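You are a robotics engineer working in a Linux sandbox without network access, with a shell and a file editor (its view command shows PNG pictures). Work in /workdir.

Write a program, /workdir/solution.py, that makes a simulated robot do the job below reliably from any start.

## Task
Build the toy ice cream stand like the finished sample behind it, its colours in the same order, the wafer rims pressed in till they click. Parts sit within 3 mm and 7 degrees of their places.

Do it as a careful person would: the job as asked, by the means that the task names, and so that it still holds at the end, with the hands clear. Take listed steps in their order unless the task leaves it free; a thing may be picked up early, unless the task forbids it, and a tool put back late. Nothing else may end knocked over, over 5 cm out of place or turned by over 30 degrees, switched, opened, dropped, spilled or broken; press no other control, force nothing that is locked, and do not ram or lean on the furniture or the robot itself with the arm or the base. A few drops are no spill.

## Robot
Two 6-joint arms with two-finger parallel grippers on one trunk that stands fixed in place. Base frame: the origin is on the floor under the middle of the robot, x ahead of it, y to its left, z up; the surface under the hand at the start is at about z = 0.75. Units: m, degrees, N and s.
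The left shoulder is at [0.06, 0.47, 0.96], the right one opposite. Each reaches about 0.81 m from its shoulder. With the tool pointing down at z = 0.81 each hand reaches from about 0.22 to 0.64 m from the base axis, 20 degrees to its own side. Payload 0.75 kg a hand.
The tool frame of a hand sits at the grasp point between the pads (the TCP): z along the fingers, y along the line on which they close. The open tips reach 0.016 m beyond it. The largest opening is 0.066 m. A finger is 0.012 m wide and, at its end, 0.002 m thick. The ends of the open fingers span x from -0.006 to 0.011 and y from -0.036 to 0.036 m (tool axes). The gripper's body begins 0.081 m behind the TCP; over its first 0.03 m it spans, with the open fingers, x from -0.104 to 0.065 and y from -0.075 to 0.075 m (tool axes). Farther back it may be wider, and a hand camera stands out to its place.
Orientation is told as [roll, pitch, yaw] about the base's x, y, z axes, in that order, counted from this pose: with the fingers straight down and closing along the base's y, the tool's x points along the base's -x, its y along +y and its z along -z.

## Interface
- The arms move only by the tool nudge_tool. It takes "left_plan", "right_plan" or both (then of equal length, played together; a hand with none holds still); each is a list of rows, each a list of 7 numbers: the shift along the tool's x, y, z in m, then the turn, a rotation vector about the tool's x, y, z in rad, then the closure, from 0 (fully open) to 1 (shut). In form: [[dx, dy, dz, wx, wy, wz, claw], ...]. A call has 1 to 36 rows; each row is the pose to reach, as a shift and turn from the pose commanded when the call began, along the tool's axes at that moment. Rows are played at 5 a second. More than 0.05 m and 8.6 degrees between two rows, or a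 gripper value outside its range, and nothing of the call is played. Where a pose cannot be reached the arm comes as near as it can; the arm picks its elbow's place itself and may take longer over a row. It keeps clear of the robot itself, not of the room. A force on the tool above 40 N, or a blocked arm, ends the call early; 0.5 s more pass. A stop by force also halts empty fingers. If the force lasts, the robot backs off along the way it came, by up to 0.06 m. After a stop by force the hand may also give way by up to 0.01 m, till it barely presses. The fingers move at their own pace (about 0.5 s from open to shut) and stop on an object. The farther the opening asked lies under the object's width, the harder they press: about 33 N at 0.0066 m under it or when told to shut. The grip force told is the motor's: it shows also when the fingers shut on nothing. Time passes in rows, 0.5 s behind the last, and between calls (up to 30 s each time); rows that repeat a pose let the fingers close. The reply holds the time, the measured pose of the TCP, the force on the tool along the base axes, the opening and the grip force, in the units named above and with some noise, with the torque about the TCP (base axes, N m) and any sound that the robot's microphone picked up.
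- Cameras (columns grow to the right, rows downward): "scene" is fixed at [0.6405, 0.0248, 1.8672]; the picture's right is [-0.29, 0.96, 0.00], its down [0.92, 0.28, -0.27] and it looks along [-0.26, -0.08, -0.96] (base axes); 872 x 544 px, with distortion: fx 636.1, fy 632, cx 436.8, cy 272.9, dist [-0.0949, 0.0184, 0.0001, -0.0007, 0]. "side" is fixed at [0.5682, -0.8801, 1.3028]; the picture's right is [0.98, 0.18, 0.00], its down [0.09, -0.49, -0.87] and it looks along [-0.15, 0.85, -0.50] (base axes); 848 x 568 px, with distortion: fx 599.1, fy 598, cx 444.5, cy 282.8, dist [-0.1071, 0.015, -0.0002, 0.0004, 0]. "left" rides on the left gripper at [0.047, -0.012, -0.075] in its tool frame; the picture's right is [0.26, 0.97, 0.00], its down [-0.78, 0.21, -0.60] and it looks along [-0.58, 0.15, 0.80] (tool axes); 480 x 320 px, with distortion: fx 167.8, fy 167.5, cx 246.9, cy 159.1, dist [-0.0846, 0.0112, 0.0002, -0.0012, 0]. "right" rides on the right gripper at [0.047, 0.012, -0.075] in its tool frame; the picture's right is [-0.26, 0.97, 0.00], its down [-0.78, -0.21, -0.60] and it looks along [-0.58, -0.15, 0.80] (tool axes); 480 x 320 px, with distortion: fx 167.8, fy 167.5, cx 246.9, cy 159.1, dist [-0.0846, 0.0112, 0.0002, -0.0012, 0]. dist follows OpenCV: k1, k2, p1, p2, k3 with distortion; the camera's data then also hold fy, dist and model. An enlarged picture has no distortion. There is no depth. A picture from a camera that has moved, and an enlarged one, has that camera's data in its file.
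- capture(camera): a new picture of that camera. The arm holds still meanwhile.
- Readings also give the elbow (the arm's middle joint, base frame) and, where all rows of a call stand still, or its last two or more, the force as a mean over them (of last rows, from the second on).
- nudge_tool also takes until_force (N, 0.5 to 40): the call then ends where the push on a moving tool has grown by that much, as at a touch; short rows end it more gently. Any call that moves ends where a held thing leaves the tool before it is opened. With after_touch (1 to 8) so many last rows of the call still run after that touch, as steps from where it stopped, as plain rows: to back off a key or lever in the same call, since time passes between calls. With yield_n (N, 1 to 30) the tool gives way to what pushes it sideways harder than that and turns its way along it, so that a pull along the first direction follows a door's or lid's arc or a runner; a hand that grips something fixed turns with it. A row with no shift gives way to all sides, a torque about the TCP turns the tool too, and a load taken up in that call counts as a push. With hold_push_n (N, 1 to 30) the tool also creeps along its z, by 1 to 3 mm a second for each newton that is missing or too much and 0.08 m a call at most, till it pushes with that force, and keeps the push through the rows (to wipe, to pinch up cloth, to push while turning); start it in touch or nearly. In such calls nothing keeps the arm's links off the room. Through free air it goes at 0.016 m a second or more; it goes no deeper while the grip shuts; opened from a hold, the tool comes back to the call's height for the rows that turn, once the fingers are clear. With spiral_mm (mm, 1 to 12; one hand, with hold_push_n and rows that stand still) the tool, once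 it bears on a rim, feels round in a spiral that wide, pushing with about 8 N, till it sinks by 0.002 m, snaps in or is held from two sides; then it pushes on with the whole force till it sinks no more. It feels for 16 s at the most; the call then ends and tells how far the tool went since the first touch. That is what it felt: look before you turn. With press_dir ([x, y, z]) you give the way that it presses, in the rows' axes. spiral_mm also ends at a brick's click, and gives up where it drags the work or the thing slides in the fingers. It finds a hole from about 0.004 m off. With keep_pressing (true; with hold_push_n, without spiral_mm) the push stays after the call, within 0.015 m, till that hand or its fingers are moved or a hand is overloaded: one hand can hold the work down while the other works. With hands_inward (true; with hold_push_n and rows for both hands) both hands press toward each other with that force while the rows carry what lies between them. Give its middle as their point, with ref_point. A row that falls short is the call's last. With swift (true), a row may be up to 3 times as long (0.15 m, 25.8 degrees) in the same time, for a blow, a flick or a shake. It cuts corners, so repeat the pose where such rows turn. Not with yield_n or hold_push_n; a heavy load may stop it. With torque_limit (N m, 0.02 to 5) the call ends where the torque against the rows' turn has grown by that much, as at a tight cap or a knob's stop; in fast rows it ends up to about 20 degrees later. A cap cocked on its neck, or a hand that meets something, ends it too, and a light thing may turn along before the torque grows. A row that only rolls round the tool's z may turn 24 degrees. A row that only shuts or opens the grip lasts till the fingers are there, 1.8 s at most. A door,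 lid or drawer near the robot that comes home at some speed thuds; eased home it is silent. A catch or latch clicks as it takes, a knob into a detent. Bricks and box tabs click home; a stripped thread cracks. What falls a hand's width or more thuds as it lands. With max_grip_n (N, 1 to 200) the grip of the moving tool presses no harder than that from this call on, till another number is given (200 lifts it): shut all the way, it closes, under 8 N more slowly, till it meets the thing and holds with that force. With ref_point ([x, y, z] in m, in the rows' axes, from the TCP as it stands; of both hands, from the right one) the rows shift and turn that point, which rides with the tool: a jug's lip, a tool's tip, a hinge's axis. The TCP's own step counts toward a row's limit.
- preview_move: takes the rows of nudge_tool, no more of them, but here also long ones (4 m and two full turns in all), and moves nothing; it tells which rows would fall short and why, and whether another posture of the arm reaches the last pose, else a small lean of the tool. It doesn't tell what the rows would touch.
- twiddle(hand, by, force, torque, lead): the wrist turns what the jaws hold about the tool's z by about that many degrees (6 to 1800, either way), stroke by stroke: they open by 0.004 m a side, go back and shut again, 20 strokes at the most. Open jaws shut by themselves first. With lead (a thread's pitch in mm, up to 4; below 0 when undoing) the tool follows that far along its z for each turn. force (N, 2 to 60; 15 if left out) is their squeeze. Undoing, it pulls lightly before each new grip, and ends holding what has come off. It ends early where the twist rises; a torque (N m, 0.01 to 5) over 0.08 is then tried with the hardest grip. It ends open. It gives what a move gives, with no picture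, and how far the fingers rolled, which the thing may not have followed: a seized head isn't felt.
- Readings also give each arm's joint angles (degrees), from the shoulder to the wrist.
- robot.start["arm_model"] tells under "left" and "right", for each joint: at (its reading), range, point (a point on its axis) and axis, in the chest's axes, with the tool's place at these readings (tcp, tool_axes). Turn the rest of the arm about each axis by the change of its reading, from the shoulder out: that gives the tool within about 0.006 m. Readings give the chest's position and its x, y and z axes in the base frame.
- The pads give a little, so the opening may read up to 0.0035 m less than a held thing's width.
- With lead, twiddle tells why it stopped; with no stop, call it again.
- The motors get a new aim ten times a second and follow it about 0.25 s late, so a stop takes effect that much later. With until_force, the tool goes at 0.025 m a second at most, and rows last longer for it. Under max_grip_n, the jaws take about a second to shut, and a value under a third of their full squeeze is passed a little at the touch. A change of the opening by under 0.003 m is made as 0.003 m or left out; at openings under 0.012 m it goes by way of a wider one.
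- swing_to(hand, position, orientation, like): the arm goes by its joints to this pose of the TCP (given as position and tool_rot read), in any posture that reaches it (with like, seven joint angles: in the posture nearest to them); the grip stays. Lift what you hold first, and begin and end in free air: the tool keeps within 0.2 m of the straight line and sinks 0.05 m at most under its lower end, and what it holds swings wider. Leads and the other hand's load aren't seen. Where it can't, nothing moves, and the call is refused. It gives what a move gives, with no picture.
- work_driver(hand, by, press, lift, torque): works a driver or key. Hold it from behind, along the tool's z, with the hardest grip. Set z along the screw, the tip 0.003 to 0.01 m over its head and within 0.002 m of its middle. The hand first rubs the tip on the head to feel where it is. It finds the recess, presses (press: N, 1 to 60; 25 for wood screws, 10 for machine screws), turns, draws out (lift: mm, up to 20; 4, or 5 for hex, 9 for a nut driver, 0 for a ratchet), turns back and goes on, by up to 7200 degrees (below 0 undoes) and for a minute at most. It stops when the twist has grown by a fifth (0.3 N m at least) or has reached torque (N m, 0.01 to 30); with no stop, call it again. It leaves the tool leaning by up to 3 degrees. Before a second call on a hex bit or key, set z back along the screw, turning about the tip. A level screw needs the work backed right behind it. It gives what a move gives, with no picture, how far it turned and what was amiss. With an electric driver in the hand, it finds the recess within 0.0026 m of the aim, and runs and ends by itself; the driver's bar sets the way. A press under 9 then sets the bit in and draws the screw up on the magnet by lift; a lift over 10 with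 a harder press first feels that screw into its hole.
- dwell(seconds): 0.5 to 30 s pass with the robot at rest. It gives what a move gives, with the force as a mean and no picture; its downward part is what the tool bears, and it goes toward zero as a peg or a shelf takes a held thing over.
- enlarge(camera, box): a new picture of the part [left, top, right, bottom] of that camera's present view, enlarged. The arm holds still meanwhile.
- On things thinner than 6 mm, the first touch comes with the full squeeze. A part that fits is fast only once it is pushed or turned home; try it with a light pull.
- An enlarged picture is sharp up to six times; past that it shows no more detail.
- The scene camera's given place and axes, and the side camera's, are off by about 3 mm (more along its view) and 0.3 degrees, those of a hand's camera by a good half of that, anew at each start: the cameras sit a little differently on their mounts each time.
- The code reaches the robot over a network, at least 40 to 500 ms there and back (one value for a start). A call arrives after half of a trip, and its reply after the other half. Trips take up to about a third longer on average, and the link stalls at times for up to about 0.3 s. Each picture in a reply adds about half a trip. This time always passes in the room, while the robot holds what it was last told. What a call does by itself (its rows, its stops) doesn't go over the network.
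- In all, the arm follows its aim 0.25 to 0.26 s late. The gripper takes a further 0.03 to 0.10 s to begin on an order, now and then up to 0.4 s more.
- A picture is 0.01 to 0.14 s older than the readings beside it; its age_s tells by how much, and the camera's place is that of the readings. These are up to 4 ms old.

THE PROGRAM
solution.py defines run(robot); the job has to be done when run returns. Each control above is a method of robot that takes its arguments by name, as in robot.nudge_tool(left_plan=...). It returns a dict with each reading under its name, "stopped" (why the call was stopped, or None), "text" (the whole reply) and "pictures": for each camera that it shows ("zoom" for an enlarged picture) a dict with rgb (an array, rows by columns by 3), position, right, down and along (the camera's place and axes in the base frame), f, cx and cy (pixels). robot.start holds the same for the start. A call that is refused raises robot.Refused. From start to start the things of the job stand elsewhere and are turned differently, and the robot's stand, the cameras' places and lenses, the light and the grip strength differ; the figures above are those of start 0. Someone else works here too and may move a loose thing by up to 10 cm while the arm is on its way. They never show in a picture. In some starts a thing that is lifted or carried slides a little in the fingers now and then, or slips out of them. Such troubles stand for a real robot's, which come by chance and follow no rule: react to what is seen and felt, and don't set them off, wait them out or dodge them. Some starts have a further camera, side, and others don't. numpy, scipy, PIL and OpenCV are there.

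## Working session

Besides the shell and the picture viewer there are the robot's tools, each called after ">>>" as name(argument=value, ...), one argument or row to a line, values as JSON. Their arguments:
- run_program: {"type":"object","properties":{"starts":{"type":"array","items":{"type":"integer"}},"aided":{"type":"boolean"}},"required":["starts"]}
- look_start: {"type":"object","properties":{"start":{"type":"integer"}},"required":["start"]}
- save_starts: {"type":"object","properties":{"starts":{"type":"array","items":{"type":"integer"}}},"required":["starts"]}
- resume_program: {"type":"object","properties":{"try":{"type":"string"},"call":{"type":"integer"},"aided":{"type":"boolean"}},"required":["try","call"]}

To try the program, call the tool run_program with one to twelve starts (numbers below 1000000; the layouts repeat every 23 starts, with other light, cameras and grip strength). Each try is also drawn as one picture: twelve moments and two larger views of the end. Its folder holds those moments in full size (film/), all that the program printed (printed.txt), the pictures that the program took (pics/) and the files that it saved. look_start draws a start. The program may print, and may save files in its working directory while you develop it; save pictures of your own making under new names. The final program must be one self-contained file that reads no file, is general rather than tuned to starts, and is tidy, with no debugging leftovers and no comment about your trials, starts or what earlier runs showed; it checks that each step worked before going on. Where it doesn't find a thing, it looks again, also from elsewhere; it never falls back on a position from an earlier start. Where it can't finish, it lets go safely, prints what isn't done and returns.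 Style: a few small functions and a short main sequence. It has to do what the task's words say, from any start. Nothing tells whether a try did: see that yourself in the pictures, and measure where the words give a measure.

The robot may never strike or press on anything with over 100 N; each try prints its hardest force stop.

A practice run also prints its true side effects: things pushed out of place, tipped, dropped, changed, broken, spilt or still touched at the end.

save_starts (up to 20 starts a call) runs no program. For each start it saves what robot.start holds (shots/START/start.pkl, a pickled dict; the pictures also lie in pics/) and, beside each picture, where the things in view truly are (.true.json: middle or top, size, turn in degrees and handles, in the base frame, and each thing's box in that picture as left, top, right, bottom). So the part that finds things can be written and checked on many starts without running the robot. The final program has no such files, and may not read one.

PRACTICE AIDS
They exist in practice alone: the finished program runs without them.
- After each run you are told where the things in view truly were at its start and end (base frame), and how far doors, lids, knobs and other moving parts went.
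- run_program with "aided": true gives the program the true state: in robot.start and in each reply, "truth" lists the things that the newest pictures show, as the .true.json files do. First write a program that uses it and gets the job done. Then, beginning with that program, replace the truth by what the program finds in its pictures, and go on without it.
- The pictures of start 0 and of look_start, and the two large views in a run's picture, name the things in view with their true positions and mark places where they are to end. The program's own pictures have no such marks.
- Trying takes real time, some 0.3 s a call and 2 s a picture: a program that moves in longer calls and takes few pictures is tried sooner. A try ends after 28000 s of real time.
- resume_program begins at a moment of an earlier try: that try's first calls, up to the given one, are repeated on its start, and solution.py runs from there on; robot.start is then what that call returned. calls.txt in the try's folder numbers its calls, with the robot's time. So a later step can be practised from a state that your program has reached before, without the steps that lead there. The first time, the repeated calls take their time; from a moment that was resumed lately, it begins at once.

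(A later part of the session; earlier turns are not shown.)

```bash
cd /workdir && wc -l src/*.py && ls dev tools && ls runs | tail -20
```

```text
    88 src/geo0.py
    62 src/kin0.py
  1987 src/lib.py
   290 src/p1_geometry.py
   263 src/p2_pictures.py
   228 src/p3_arm.py
   227 src/p4_finding.py
    58 src/p5_calibration.py
   251 src/p6_planning.py
   241 src/p7_world.py
   431 src/p8_job.py
  4126 total
dev:
collect.py
hooks.py
jit.py
x1.py
x10.py
x11.py
x2.py
x3.py
x4.py
x5.py
x9.py
xr.py

tools:
build.py
bundle.py
calpose.py
dbg.py
dims.py
dm.py
errfit.py
fake.py
handloc.py
lg.sh
mont.py
off.py
plot.py
resume.sh
sagfit.py
sagfit2.py
scoopfit.py
show.py
step2.py
stepresp.py
sub.py
t_begin.py
t_cal.py
t_cases.py
t_cmp.py
t_col.py
t_hand.py
t_odd.py
t_plan.py
t_scoop.py
t_share.py
t_stand.py
t_survey.py
t_why.py
t_wood.py
042_start61
043_start61
044_start12
045_start12
046_start12
047_start46
047_start49
048_start49
049_start76
049_start81
049_start84
049_start86
049_start87
050_start86
051_start69
051_start70
051_start71
051_start72
052_start70
053_start70
```

```bash
cd /workdir && cat src/p8_job.py
```

```text
# ---------------------------------------------------------------- picking and placing

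ENTRY = {'pillar': 16 * MM, 'deck': 16 * MM, 'cone': 20 * MM, 'rim': 14 * MM, 'scoop': 18 * MM}
SOCKET_DEPTH, RIM_TOP, PRESS_GAP = 12 * MM, 17 * MM, 30


def refit(world, guide, views, near, riders=()):
    """Corrects the pose of things that stand together from these views, if the first of them shows them."""
    found, share, far_off = tracked(guide, views, near, 2 * near, world.things(*guide))
    if share < (.55 if far_off else .35):
        return False
    move_along({*guide, *riders}, found[0].T @ inv(guide[0].T))
    return True


def refit_support(world, support, view):
    guide, riders = (world.top, world.stand) if support is world.base else ([support], [])
    in_sight = border_found(guide, view, world.things(*guide))[1] > 20
    return in_sight and refit(world, guide, [view], spread(1.5, .1, .02, 1), riders)


def swung(arm, view, others):
    """The best fit for a held part that may have slid, or swung about the line between the pads."""
    frame, trials = arm.T @ shift(PAD_X, 0, TIP - 8 * MM), []
    how_far = np.array([4, .5, 4, 1, 8, 1] if arm.hold.usual else [8, 3, 8, 12, 10, 12]) * MM_AND_DEG
    for swing in frame @ pose(ry(np.arange(-90, 91, 15) * DEG)) @ inv(frame):
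        part = arm.load.at(swing @ arm.T @ arm.taken)
        part.T = rough_align([part], view, frame, how_far, others, tries=300) @ part.T
        trials.append(part.at(align([part], [view], frame, how_far, others, (8, 6, 4, 3, 2, 1.5))[0] @ part.T))
    return max(trials, key=lambda part: edges_found(part, [view], others))


def in_hand(world, arm):
    """Checks that the part is still held, and corrects its pose in the tool's frame.  Returns the view past it."""
    if not arm.holding:
        raise Failed(f'the {arm.load.kind} is not in the fingers')
    view, others, kind = arm.look(world.things()), world.things(), arm.load.kind
    wobble, pitch = 1 if arm.hold.usual else 4, 8 if kind == 'rim' else 2
    near, far = np.array([[1.5, .5, 1.5, wobble, pitch, wobble], [6, .5, 6, wobble, 12, wobble]]) * MM_AND_DEG
    (part,), share, slid = tracked([arm.load.at(arm.T @ arm.taken)], [view], near, far, others, arm.T[:3, :3])
    if share < .75 and kind != 'scoop':
        other = swung(arm, view, others)
        if edges_found(other, [view], others) > edges_found(part, [view], others) + .12:
            part, share, slid = other, edges_found(other, [view], others), True
    if share < (.25 if kind == 'scoop' else .4):
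        raise Failed(f'the {kind} does not sit in the fingers as it should')
    arm.load.T = inv(arm.T) @ part.T
    if slid:
        arm.taken = arm.load.T
    view.blind |= cv2.dilate(view.paint(part.shape.solids, part.T), np.ones((5, 5)))
    return view


def check_attitude(world, thing, views):
    """From above it is hard to tell how high a part lies, and which way up a scoop is; the hand's views tell."""
    others = world.things(thing)
    if thing.kind == 'scoop' and len(views) > 2:
        other, _ = identify(Arm.zoom(views[0], thing.middle, .05), ['scoop'], thing.colour, thing.middle, others, views[1:])
    else:
        other = propped(thing, views[::-1], others)
    differs = norm(other.middle - thing.middle) > 4 * MM or tilt_of(inv(thing.T) @ other.T) > 10 * DEG
    if differs and edges_found(other, views, others) > edges_found(thing, views, others) + .08:
        thing.T = other.T
        raise Failed(f'the {thing.kind} lies otherwise than it seemed')


def pick(world, thing, arm, grip, T):
    """Takes the part with the tool at T, or as far from T as the part turns out to be from where it seemed."""
    G, views = inv(thing.T) @ T, [world.close_up(thing)]
    arm.grip(grip.opening * MM)
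    world.travel(arm, arm.joints(T @ shift(z=-BACK_OFF)))
    for distance in (BACK_OFF, .024):
        arm.settle(thing.T @ G @ shift(z=-distance), 3 * MM)
        views.insert(0, arm.look(world.things()))
        if not refit(world, [thing], views, leeway(thing)):
            world.loose.remove(thing)
            raise Failed(f'the {thing.kind} is not where it was')
        check_attitude(world, thing, views)
    if world.take_on(thing, views[-1]):
        return let_go(arm)
    lowest = apply(thing.T @ G, hand_corners(grip.opening))[:, 2].min()
    T = above(thing.T @ G, max(0, TABLE + OFF_TABLE - lowest))
    arm.move(T @ shift(z=-3 * MM), .005)
    arm.settle(T, 1.5 * MM, tries=5)
    for force in (7, grip.force):
        arm.grip(0, force)
    if not max(grip.width - (14 if thing.kind == 'cone' else 7) * MM, 5 * MM) < arm.gap < grip.width + 5 * MM:
        arm.grip(grip.opening * MM)
        raise Failed(f'the fingers did not get the {thing.kind}')
    world.loose.remove(thing)
    off = untwist(inv(arm.T) @ thing.T @ G) * [1, 0, 1, 0, 1, 0]
    arm.taken, arm.hold = twist(off) @ inv(G), grip
    arm.load = thing.at(arm.taken)
    arm.move(above(arm.T, LIFT[thing.kind]), .006)
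    in_hand(world, arm)


def bring(world, arm, places):
    """Carries the held part to above the best of the places.  Returns that place, or None if it reaches none."""
    place = best_release(arm, places, world.room())
    if place:
        hover = above(place.T, LIFT[arm.load.kind]) @ inv(arm.load.T)
        world.travel(arm, arm.joints(hover))
        arm.settle(hover, 3 * MM)
    return place


def sight(world, arm, support):
    """Looks at the held part and at what it is to go on; from aside, if the part itself hides that."""
    hover, view = arm.T, in_hand(world, arm)
    if support is None or refit_support(world, support, view):
        return
    for aside in (.07, .13):
        world.travel(arm, arm.joints(shift(-aside, 0, .3 * aside) @ hover))
        if refit_support(world, support, in_hand(world, arm)):
            return world.travel(arm, arm.joints(hover))
    raise Failed(f'the {support.kind} is not where it was')


def lower(arm, T):
    """Sets the held part down at T, with a light push."""
    tool, foot = T @ inv(arm.load.T), arm.load.T[:3, 3]
    arm.line_up(above(tool, ENTRY[arm.load.kind]), foot)
    arm.slide(above(tool, -1 * MM), -1.5 * UP, foot)


def step_in(arm, T, attempt):
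    """Works the held pillar into its socket: tilted, its low side first, along the line in which the arm is stiff."""
    def tool(side, ahead, up, tilt):
        edge = above(T, SOCKET_DEPTH + up * MM) @ side @ shift(y=(12 + ahead) * MM)
        return edge @ pose(rx(-tilt * DEG)) @ shift(y=-12 * MM) @ inv(side) @ inv(arm.load.T)

    outward, foot = unit((T[:3, 3] - arm.shoulder) * [1, 1, 0]), arm.load.T[:3, 3]
    sides = sorted(sides_of('pillar'), key=lambda side: -abs((T @ side)[:3, 1] @ outward + .05))
    reach = [arm.joints(np.array([tool(side, -5, 8, 12), tool(side, 1.5, -3, 12)])) for side in sides]
    sides = [side for side, q in zip(sides, reach) if in_range(q).all() and q[:, 2].min() > 38 * DEG][:2]
    if not sides:
        return lower(arm, T)
    side = sides[attempt % len(sides)]
    arm.line_up(tool(side, -5, 4, 12), foot)
    for ahead, up, tilt, push in ((-5, -2.5, 12, 1.5), (1.5, -3, 12, 1.5), (.5, -6, 4, 3)):
        arm.slide(tool(side, ahead, up, tilt), -push * UP, foot)
    if arm.carried.T[2, 3] < T[2, 3] + SOCKET_DEPTH - 1 * MM:
        arm.slide(tool(side, 0, -13, 0), -3 * UP, foot)


def seat(world, arm, place):
    """Brings the held part into the place and checks that it sits there."""
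    kind, support = arm.load.kind, place.support
    for attempt in range(4):
        turned = bring(world, arm, [place])
        if not turned:
            raise Failed(f'the {kind} cannot be put in its place the way it is held')
        before = arm.load.T
        sight(world, arm, support)
        if apart(before, arm.load.T)[1] > 8 * DEG:
            continue
        if support is world.base and kind == 'pillar':
            step_in(arm, turned.T, attempt)
        else:
            lower(arm, turned.T)
        view = in_hand(world, arm)
        if support:
            refit_support(world, support, view)
        if arm.carried.sits_at(turned.T, 7 * MM if support else .02, 6 * MM if support and kind != 'cone' else .012):
            return
        arm.slide(above(arm.T, 1 * MM))
        arm.move(above(arm.T, LIFT[kind]), .006)
    raise Failed(f'the {kind} does not go in')


def lay_down(world, arm, place):
    """Stands the deck on one end and lays it down, letting it swing between the fingers while the hand rights itself."""
    if not (turned := bring(world, arm, [place])):
        raise Failed('the deck cannot be turned over the way it is held')
    lower(arm, turned.T)
    deck, pinch = arm.carried, shift(PAD_X, 0, TIP - 5 * MM)
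    corners, start, share = apply(deck.T, deck.shape.corners), arm.T @ pinch, np.linspace(0, 1, 25)[1:, None]
    foot, axis = corners[np.argsort(corners[:, 2])[:2]].mean(0), unit(np.cross(deck.T[:3, 2], UP))
    arc = foot + turn(axis * share * (tilt_of(deck.T) - 3 * DEG)) @ (start[:3, 3] - foot)
    paths = [pose(turn(-axis * share ** 2 * back * DEG) @ start[:3, :3], arc) @ inv(pinch) for back in range(30, 91, 10)]
    costs = [sum(cheapest(arm, T[None], 'deck', arm.hold.opening, world.room())[0] for T in path[5::6]) for path in paths]
    if min(costs) < np.inf:
        arm.grip(0, 7)
        with contextlib.suppress(Failed):
            arm.follow(arm.joints(paths[np.argmin(costs)]))


def let_go(arm):
    """Opens the fingers and draws the hand back."""
    if arm.strain.any():
        arm.slide(arm.T)
    if arm.load:
        arm.grip(arm.hold.opening * MM)
    arm.load = None
    way = arm.joints(between(arm.T, arm.T @ shift(z=-BACK_OFF), .008))
    arm.follow(way[in_range(way)])


def put(world, arm, place):
    """Sets the held part in the place, draws the hand back and looks where the part has come to rest."""
    if arm.load.kind == 'deck' and place.rest is not place:
        lay_down(world, arm, place)
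    else:
        seat(world, arm, place)
    thing = arm.carried
    let_go(arm)
    world.loose.append(thing)
    view = arm.look(world.things())
    world.park(arm)
    close_up = world.close_up(thing)
    seen = refit(world, [thing], [view, close_up], spread(2, 2, 3, 3))
    if place.support is world.base:
        refit_support(world, world.base, view)
        if not (seen and world.take_on(thing, close_up)):
            raise Failed(f'the {thing.kind} does not sit in its place')


def fingertips_on(world, rim):
    """The best way to put the fingertips on a rim: the arm, its tool's pose, and the point of it that touches."""
    room, options = world.room(rim), []
    for arm, lean in itertools.product(world.arms, np.arange(-50, 51, 10) * DEG):
        tip = np.array([PAD_X - np.sign(lean) * 8 * MM, 0, TIP])
        tools = above(rim.T, RIM_TOP) @ sides_of('scoop') @ pose(ry(lean) @ DOWN) @ shift(*-tip)
        cost, best = cheapest(arm, tools, 'rim', PRESS_GAP, room)
        options += [(cost + norm(arm.T[:3, 3] - rim.middle) * 3, arm, tools[best], tip)] if cost < np.inf else []
    if not options:
        raise Failed('no hand reaches the rim to press it')
    return min(options, key=lambda option: option[0])[1:]


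def press_home(world, slot):
    """Presses a rim into its cone with the fingertips till it clicks."""
    rim = world.built['rim', slot]
    arm, T, tip = fingertips_on(world, rim)
    G, heard = inv(rim.T) @ T, ''
    arm.grip(PRESS_GAP * MM)
    world.travel(arm, arm.joints(above(T, LIFT['rim'])))
    if not refit_support(world, world.base, arm.look(world.things())):
        raise Failed('the stand is not where it was')
    T = rim.T @ G
    arm.line_up(above(T, 7 * MM), tip)
    for force in (3, 10, 15, 20, 25, 30, 0):
        if not heard or not force:
            arm.slide(T, -force * UP, tip)
            heard += ''.join(word for word in ('snap', 'click') if word in str(arm.reply.get('heard')))
    arm.move(above(T, LIFT['rim']), .006)
    world.presses[slot] += 1
    if not heard:
        raise Failed('the rim did not click')
    world.clicked.add(slot)


def read_label(world):
    """The sample's label faces the robot.  A base that shows its blank side instead gets the colours the other way round."""
    def marks():
        across, up = np.meshgrid(np.arange(-50, 51, 2), np.arange(4, 13, 2))
        return apply(world.base.T, np.stack([across.ravel(), np.full(across.size, -46), up.ravel()], 1) * MM), across.ravel()

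    (points, across), room, options = marks(), world.room(), []
    for arm, heading, lean, distance in itertools.product(world.arms, range(50, 131, 20), (0, 15, 30), (.16, .2)):
        tool = world.base.T @ pose(rz(heading * DEG) @ ry(-lean * DEG) @ DOWN, (0, -46 * MM, 8 * MM)) @ shift(*-apply(arm.mount, distance * UP))
        if not hidden(points, apply(tool, arm.mount[:3, 3]), world.things(world.base), 2 * MM).any():
            options.append((cheapest(arm, tool[None], 'rim', 66, room)[0] + abs(heading - 90) / 10 - lean / 10 + 30 * distance, arm, tool))
    cost, arm, tool = min(options, key=lambda option: option[0], default=(np.inf, None, None))
    if cost < np.inf:
        arm.grip(OPENING)
        world.travel(arm, arm.joints(tool))
        view = arm.look(world.things())
        if not refit_support(world, world.base, view):
            raise Failed('the stand is not where it was')
        red, green, _ = view.lookup(view.rgb, view.project(marks()[0])).T
        tint = np.log(green / red)
        if tint[np.abs(across) < 15].mean() - np.median(tint[np.abs(across) > 28]) < .06:
            world.flavours = {slot: world.flavours[-slot] for slot in world.flavours}
    world.label_read = True


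def free_hand(world, arm):
    """After a mishap: sets down on the table what the hand still holds, and draws the hand back."""
    if arm.holding:
        arm.slide(above(arm.T, 1 * MM))
        thing = arm.carried
        for attitude in (rx(LYING[thing.kind][0][0] * DEG), thing.T[:3, :3]):
            place = bring(world, arm, world.free_spots(thing, attitude))
            if place:
                lower(arm, place.T)
                break
    if arm.load or not world.parked(arm):
        let_go(arm)


# ---------------------------------------------------------------- the job

def lies_over(thing, other):
    """Whether the other would meet the thing if it were lifted."""
    lifted = above(other.T, np.array([.006, .02, .035]))
    return thing.middle[2] > other.middle[2] and Room([thing]).clearance(other.shape.solids, lifted).min() < -2 * MM


def walled_in(world, thing):
    """Whether the stand will be in the way when the part's turn comes."""
    stand = world.finished(before=thing.kind)
    if Room(stand).clearance(thing.shape.solids, above(thing.T, np.array([0, .02, .035]))).min() < 6 * MM:
        return True
    room = Room(world.sample + [world.base] + stand)
    return norm(thing.middle - world.base.middle) < .25 and easiest_pick(world.arms, thing, room) > 14


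def routes(world, thing, slots, doubt, direct=True):
    """The cheapest route for the part to each of the slots.  Stations and improvised grips are only tried as need be."""
    def plan(stations=(), grips=()):
        found = [route(world.arms, thing, [world.place(thing.kind, slot)], stations, room, doubt, direct, grips) for slot in slots]
        return found, [cost for cost, _ in found]

    room = world.room(thing)
    found, costs = plan()
    if max(costs) > 2.5 * MOVE_COST:
        stations = world.stations(thing)
        found, costs = plan(stations)
        if min(costs) > 3 * MOVE_COST and (min(costs) == np.inf or easiest_pick(world.arms, thing, room) > 6):
            found, costs = plan(stations, [grip for arm in world.arms for grip in improvised(arm, thing, room)])
    return found


def set_aside(world, thing, doubt):
    """The move that takes a part to a station from which it can go on well."""
    return min(routes(world, thing, world.slots_for(thing), doubt, direct=False), key=lambda found: found[0])[1]


def build_on(world, parts, slots, doubt):
    """The hardest move of the best way to share these parts out among the slots."""
    found = {}
    for thing in parts:
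        own = [slot for slot in slots if slot in world.slots_for(thing)]
        found.update(zip(itertools.product([thing], own), routes(world, thing, own, doubt)) if own else ())
    costs = np.array([[min(found.get((thing, slot), [np.inf])[0], 999) for slot in slots] for thing in parts])
    chosen = [found[parts[i], slots[j]] for i, j in zip(*linear_sum_assignment(costs)) if costs[i, j] < 999]
    return max(chosen, key=lambda r: r[0], default=(0, None))[1]


def moves(world, doubt):
    """Moves that would get on with the job, or None where there is no way; the most pressing first."""
    parts = [t for t in world.loose if t.kind in GRIPS]
    for kind, slots in world.open_places():
        due = [t for t in parts if t.kind == kind]
        for thing in parts:
            if thing not in due and (any(lies_over(thing, t) for t in due) or walled_in(world, thing)):
                yield set_aside(world, thing, doubt)
        free = [t for t in due if not any(lies_over(other, t) for other in parts)]
        if free:
            yield build_on(world, free, slots, doubt)
            for thing in parts:
                if thing not in due and any(Room([t]).clearance(thing.shape.solids, thing.T[None]) < FAR for t in free):
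                    yield set_aside(world, thing, doubt)


def sweeps(world):
    """For parts too far off for any grip: an arm, and the poses between which its fingertips push one toward the other arm."""
    for thing in world.loose:
        if thing.kind in GRIPS and min(norm(thing.middle - arm.shoulder) for arm in world.arms) > .74 and not set_aside(world, thing, 0):
            room = world.room(thing)
            for short, arm, lean, roll in itertools.product(np.arange(-5, 16, 5) * MM, world.arms, range(45, 61, 5), (0, np.pi)):
                x, y, _ = thing.middle - arm.shoulder
                tool = shift(*thing.middle) @ pose(rz(np.arctan2(y, x))) @ shift(-short, 0, 6 * MM) @ pose(ry(-lean * DEG) @ DOWN @ rz(roll))
                swings = np.array([thing.shape.radius + 5 * MM, -15 * MM]) * arm.side / np.hypot(x, y)
                ends = twist(np.outer(swings, np.eye(6)[5]), arm.shoulder) @ tool @ shift(-PAD_X, 0, -TIP)
                if all(cheapest(arm, T[None], 'rim', 0, room)[0] < np.inf for T in ends):
                    yield arm, ends


def shove(world, arm, ends):
    start, end = ends
    arm.grip(0, 7)
    world.travel(arm, arm.joints(above(start, LIFT['rim'])))
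    for T in (start, end, above(end, LIFT['rim'])):
        arm.move(T, .004)


def next_step(world, doubt):
    """Does the next thing that the job needs."""
    if world.to_press():
        press_home(world, world.to_press()[0])
    elif sweep := next(sweeps(world), None):
        shove(world, *sweep)
    elif 'scoop' in dict(world.open_places()) and not world.label_read:
        read_label(world)
    elif move := next(filter(None, moves(world, doubt)), None):
        thing, arm, grip, T, place = move
        pick(world, thing, arm, grip, T)
        if arm.load:
            put(world, arm, place)
    elif not any(world.take_on(thing) for thing in world.loose if thing.kind in GRIPS):
        raise Failed('no part that is needed is found within reach')


def clear_hands(world):
    for arm in world.arms:
        free_hand(world, arm)
        world.park(arm)


def build(world):
    """Works step by step, with a look from above after each.  After several setbacks all parts are found
    afresh, and there is more chance in the choice of a grip."""
    setbacks, doubt = 0, 0.0
    for _ in range(70):
        try:
            clear_hands(world)
            world.survey(afresh=setbacks in (3, 5, 7))
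            if not world.undone():
                return
            next_step(world, doubt)
            setbacks, doubt = 0, doubt / 2
        except Failed as trouble:
            print('Trying again:', trouble)
            setbacks, doubt = setbacks + 1, doubt + 1
        if setbacks > 7:
            return


def run(robot):
    world = World(robot)
    for stage in (World.begin, build, clear_hands):
        try:
            stage(world)
        except Failed as trouble:
            print('Cut short:', trouble)
    print('Not done: ' + ', '.join(world.undone()) if world.undone() else 'The stand is built.')
```

```bash
cd /workdir && cat src/p7_world.py
```

```text
# ---------------------------------------------------------------- the state of the work

STAGES = (('pillar', (-1, 1)), ('deck', (0,)), ('cone', (-1, 0, 1)), ('rim', (-1, 0, 1)), ('scoop', (-1, 0, 1)))
INVENTORY = ([('base', 'white'), ('deck', 'teal'), ('rack', 'wood'), ('board', 'wood')] + [('scoop', f) for f in FLAVOURS]
             + [('pillar', 'red')] * 2 + [('cone', 'brown')] * 3 + [('rim', 'tan')] * 3)


def bearers(kind, slot):
    """The parts that this one rests on."""
    return {'pillar': [], 'deck': [('pillar', -1), ('pillar', 1)], 'cone': [('deck', 0)], 'rim': [('cone', slot)], 'scoop': [('rim', slot)]}[kind]


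class World:
    """What is known: the sample, the base with the parts built on it, the loose things, and other clutter."""

    def __init__(self, robot):
        self.camera, self.arms = Camera(robot), [Arm(robot, name) for name in SIDES]
        self.sample, self.base, self.built, self.loose = [], None, {}, []
        self.flavours, self.clutter, self.view = {}, np.zeros((0, 3)), None
        self.clicked, self.presses, self.label_read = set(), {-1: 0, 0: 0, 1: 0}, False

    @property
    def stand(self):
        return [self.base, *self.built.values()] if self.base else []

    @property
    def top(self):
        """The parts of the stand that show best where it is."""
        return [t for t in self.stand if t.kind not in ('base', 'pillar')] or self.stand

    def things(self, *without):
        return [t for t in self.sample + self.stand + self.loose if t not in without]

    def room(self, *without, extra=()):
        return Room(self.things(*without) + list(extra), self.clutter, self.sample[0].T[0, 3] + .08)

    def bodies(self):
        return [body for body in (self.sample, self.stand, *([t] for t in self.loose)) if body]

    def place(self, kind, slot):
        return Place(self.base, self.base.T @ place_of(kind, slot))

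    def slots_for(self, thing):
        return [slot for slot in dict(STAGES)[thing.kind] if (thing.kind, slot) not in self.built
                and (thing.kind != 'scoop' or thing.colour == self.flavours[slot])]

    def open_places(self):
        """Stage by stage: the kind of part, and the slots that lack one and are ready for it."""
        ready = {kind: [slot for slot in slots if (kind, slot) not in self.built and all(key in self.built for key in bearers(kind, slot))]
                 for kind, slots in STAGES}
        return [(kind, slots) for kind, slots in ready.items() if slots and self.base]

    def to_press(self):
        return [slot for kind, slot in self.built if kind == 'rim' and slot not in self.clicked and self.presses[slot] < 3]

    def undone(self):
        places = [f'{kind} {slot + 2}' for kind, slots in STAGES for slot in slots if (kind, slot) not in self.built]
        return places + [f'click of rim {slot + 2}' for slot in (-1, 0, 1) if slot not in self.clicked]

    def close_up(self, thing):
        return self.camera.zoom(self.view, thing.middle, thing.shape.radius + .03)

    def seen_from_above(self, guess, close_up, others):
        """The part as the overhead camera shows it near the guess, or None."""
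        (found,), share = fitted([guess], [close_up], spread(3, 1, 2, 3), others, (12, 8, 5, 3, 2, 1.5))
        return found if share > (.35 if guess.kind in ('pillar', 'scoop') else .5) else None

    def take_on(self, thing, close_up=None):
        """Counts a loose part as part of the stand if it sits in a place that is meant for it."""
        for slot in self.slots_for(thing):
            T = self.place(thing.kind, slot).T
            placed = thing if thing.kind == 'scoop' else thing.at(T)
            if (thing.sits_at(T, 8 * MM if thing.kind == 'cone' else 4 * MM, 6 * MM if thing.kind == 'rim' else 4 * MM)
                    and self.seen_from_above(placed, close_up or self.close_up(placed), self.things(thing))):
                self.loose.remove(thing)
                self.built[thing.kind, slot] = placed
        return thing not in self.loose

    def missing(self):
        left = list(INVENTORY)
        for thing in self.stand + self.loose + [arm.load for arm in self.arms if arm.load]:
            left.remove((thing.kind, thing.colour))
        return left

    def travel(self, arm, goal):
        for leg in clear_way(arm, goal, self.room()):
            arm.follow(leg)

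    @staticmethod
    def parked(arm):
        return np.abs(arm.q - PARK * arm.mirror(arm.side)).max() < 5 * DEG

    def park(self, arm):
        if not self.parked(arm):
            self.travel(arm, PARK * arm.mirror(arm.side))

    def look_around(self):
        """Pictures of the table from both hands' cameras."""
        views = []
        for arm in self.arms:
            arm.grip(OPENING)
            for q in LOOKOUTS * arm.mirror(arm.side):
                arm.follow(joint_line(arm.q, q))
                views.append(arm.look(self.things()))
            arm.follow(joint_line(arm.q, PARK * arm.mirror(arm.side)))
        return views

    def find_missing(self, view, more_views=()):
        for kind, colour in self.missing():
            kinds = [k for k, c in dict.fromkeys(self.missing()) if c == colour]
            thing = search(view, kinds, colour, self.things(), more_views)
            if thing and thing.kind == 'base':
                self.base = thing.at(thing.T @ pose(rz(np.pi * (thing.T[:3, 0] @ self.sample[0].T[:3, 0] < 0))))
            elif thing:
                self.loose.append(thing)

    def begin(self):
        """Finds everything, calibrates the cameras and arms on it, and reads the sample's colours."""
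        for arm in self.arms:
            arm.follow(joint_line(arm.q, PARK * arm.mirror(arm.side)))
        view = self.camera.look([])
        self.sample, _ = find_body(view, sample_things(pose(rz(-90 * DEG), (.72, 0, TABLE))), [], 20)
        self.find_missing(view)
        zooms = [self.camera.zoom(view, np.array([x, y, TABLE]), .2) for x in (.33, .62) for y in (-.3, .3)]
        views = self.look_around()
        for arm in self.arms:
            first_errors(arm, [v for v in views if v.camera is arm], self.things())
        adjust([self.camera, *self.arms], views + zooms, self.bodies())
        self.read_flavours(views + zooms)
        self.loose = [t for t in self.loose if t.kind != 'cone' and tilt_of(t.T) < 10 * DEG]
        self.view = self.camera.look(self.things())
        self.find_all(views)

    def read_flavours(self, views):
        scoops, votes = [t for t in self.sample if t.kind == 'scoop'], np.zeros((3, 3))
        for view, (i, scoop) in itertools.product(views, enumerate(scoops)):
            pixel = view.project(scoop.middle)
            if view.shows(pixel) and not hidden(scoop.middle[None], view.eye, self.things(scoop))[0]:
                votes[i] += [view.lookup(view.share(flavour), pixel) for flavour in FLAVOURS]
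        order = max(itertools.permutations(range(3)), key=lambda order: votes[range(3), order].sum())
        for slot, scoop, i in zip((-1, 0, 1), scoops, order):
            self.flavours[slot] = scoop.colour = FLAVOURS[i]

    def still_there(self, body):
        """Whether the overhead view shows these things where they are believed to be, as far as it shows them."""
        if not self.view.shows(self.view.project(body[0].middle), 15):
            return True
        moved, share = fitted(body, [self.view], spread(2, .1, .01, 2), self.things(*body), (2, 1.5))
        return share > .4 and apart(body[0].T, moved[0].T)[0] < 3 * MM

    def colour_shows(self, thing, view):
        """How much of the part's outline the view shows filled with its colour, as far as other things leave it free."""
        points = apply(thing.T, thing.shape.skin)
        points = points[view.shows(view.project(points)) & ~hidden(points, view.eye, [thing], -1 * MM)]
        points = points[~hidden(points, view.eye, self.things(thing), 2 * MM)]
        pixels = view.project(points + .15 * (thing.middle - points))
        return view.lookup(view.share(*kindred(thing.colour)), pixels).mean() if len(points) > 15 else 1.0

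    def check_built(self):
        """Forgets parts of the stand that are no longer in their places."""
        view = self.camera.zoom(self.view, self.base.middle + .06 * UP, .15)
        for key, thing in reversed(list(self.built.items())):
            if not any(key in bearers(*other) for other in self.built) and self.colour_shows(thing, view) < .3:
                print(f'A {thing.kind} has left its place.')
                del self.built[key]
                if thing.kind == 'rim':
                    self.clicked.discard(key[1])

    def find_stand(self):
        found, share = find_body(self.view, self.top, self.things(*self.stand), 45)
        if share > .35:
            move_along(self.stand, found[0].T @ inv(self.top[0].T))

    def survey(self, afresh=False):
        """Checks with the overhead camera that all is where it was, and finds what is not, or all loose parts afresh."""
        for arm in self.arms:
            self.park(arm)
        self.view = self.camera.look(self.things())
        self.loose = [t for t in self.loose if self.still_there([t]) and not (afresh and t.kind in GRIPS)]
        if self.base and not self.still_there(self.stand):
            self.find_stand()
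        if self.built:
            self.check_built()
        self.find_in_place()
        self.find_all(self.look_around() if any(kind in GRIPS or kind == 'base' for kind, _ in self.missing()) else [])

    def find_in_place(self):
        """Looks for missing parts where they belong."""
        for kind, slots in self.open_places():
            for slot in slots:
                guess = Thing(kind, self.place(kind, slot).T, self.flavours[slot] if kind == 'scoop' else None)
                if (kind, guess.colour) in self.missing() and (found := self.seen_from_above(guess, self.close_up(guess), self.things())):
                    self.loose.append(found)

    def find_all(self, more_views):
        self.find_missing(self.view, more_views)
        for view in more_views:
            self.find_missing(view)
        self.find_clutter()

    def find_clutter(self):
        """Points on whatever else lies on the table."""
        grid = np.stack(np.meshgrid(np.arange(.2, .8, .008), np.arange(-.75, .75, .008), [TABLE + .025]), -1).reshape(-1, 3)
        foreign = self.view.share('toy', 'yellow') > .7
        for thing in self.things():
            foreign &= cv2.dilate(self.view.paint(thing.shape.solids, thing.T), np.ones((9, 9))) == 0
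        pixels = self.view.project(grid)
        found = grid[self.view.shows(pixels) & (self.view.lookup(cv2.erode(foreign.astype(np.uint8), np.ones((3, 3))), pixels) > 0)]
        self.clutter = np.vstack([found + UP * z for z in (-.015, 0, .02)])

    def finished(self, before=None):
        """The parts of the stand in the places that they will have, or those of them that come before this kind."""
        stages = itertools.takewhile(lambda stage: stage[0] != before, STAGES)
        return [Thing(kind, self.place(kind, slot).T, 'any') for kind, slots in stages for slot in slots]

    def free_spots(self, thing, attitude, count=60):
        """Places on the table where the part can be put down in this attitude, with one heading or another."""
        turns = [R for R in rz(np.arange(0, 360, 40) * DEG) @ attitude if np.ptp(thing.shape.corners @ R[0]) < .19]
        spots = np.stack(np.meshgrid(np.arange(.29, .63, .04), self.sample[0].T[1, 3] + np.arange(-.4, .41, .05)), -1).reshape(-1, 2)
        poses = np.array([resting(thing.kind, R, spot) for spot in spots for R in turns])
        free = self.room(thing, extra=self.finished()).clearance(thing.shape.solids, poses)
        poses = poses[free >= np.clip(np.sort(free)[-30], .005, .024)]
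        return [Place(None, T) for T in CHANCE.permutation(poses)[:count]]

    def stations(self, thing):
        """Free places where a part can be put down on its way: in its holder or on the table.  One that lies
        oddly may also be put down as it is, or so far turned that it settles the usual way."""
        kind, tilt, usual = thing.kind, tilt_of(thing.T) / DEG, LYING[thing.kind][0][0]
        places = [Place(holder, T) for holder in self.loose for T in seats(holder, kind)]
        places = [p for p in places if all(norm(t.middle - thing.at(p.T).middle) > .05 for t in self.things(p.support))]
        spots, halfway = self.free_spots(thing, rx(usual * DEG)), np.clip(tilt, *SETTLES.get(kind, (0, 0)))
        if abs(halfway - usual) > 8:
            turn_over = rx((halfway - usual) * DEG) @ rz(30 * DEG * (kind == 'rim'))
            places += [Place(None, resting(kind, p.T[:3, :3] @ turn_over, thing.at(p.T).middle, TABLE + 6 * MM), p) for p in spots]
        if kind == 'scoop' and tilt > 125:
            places += self.free_spots(thing, rx(SCOOP_ON_SIDE * DEG))
        if kind == 'deck' and tilt > 90:
            return [Place(None, p.T @ DECK_ON_END, p) for p in spots] + spots + self.free_spots(thing, rx(np.pi), 30)
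        return places + spots + (self.free_spots(thing, thing.T[:3, :3], 30) if abs(tilt - halfway) > 8 else [])
```

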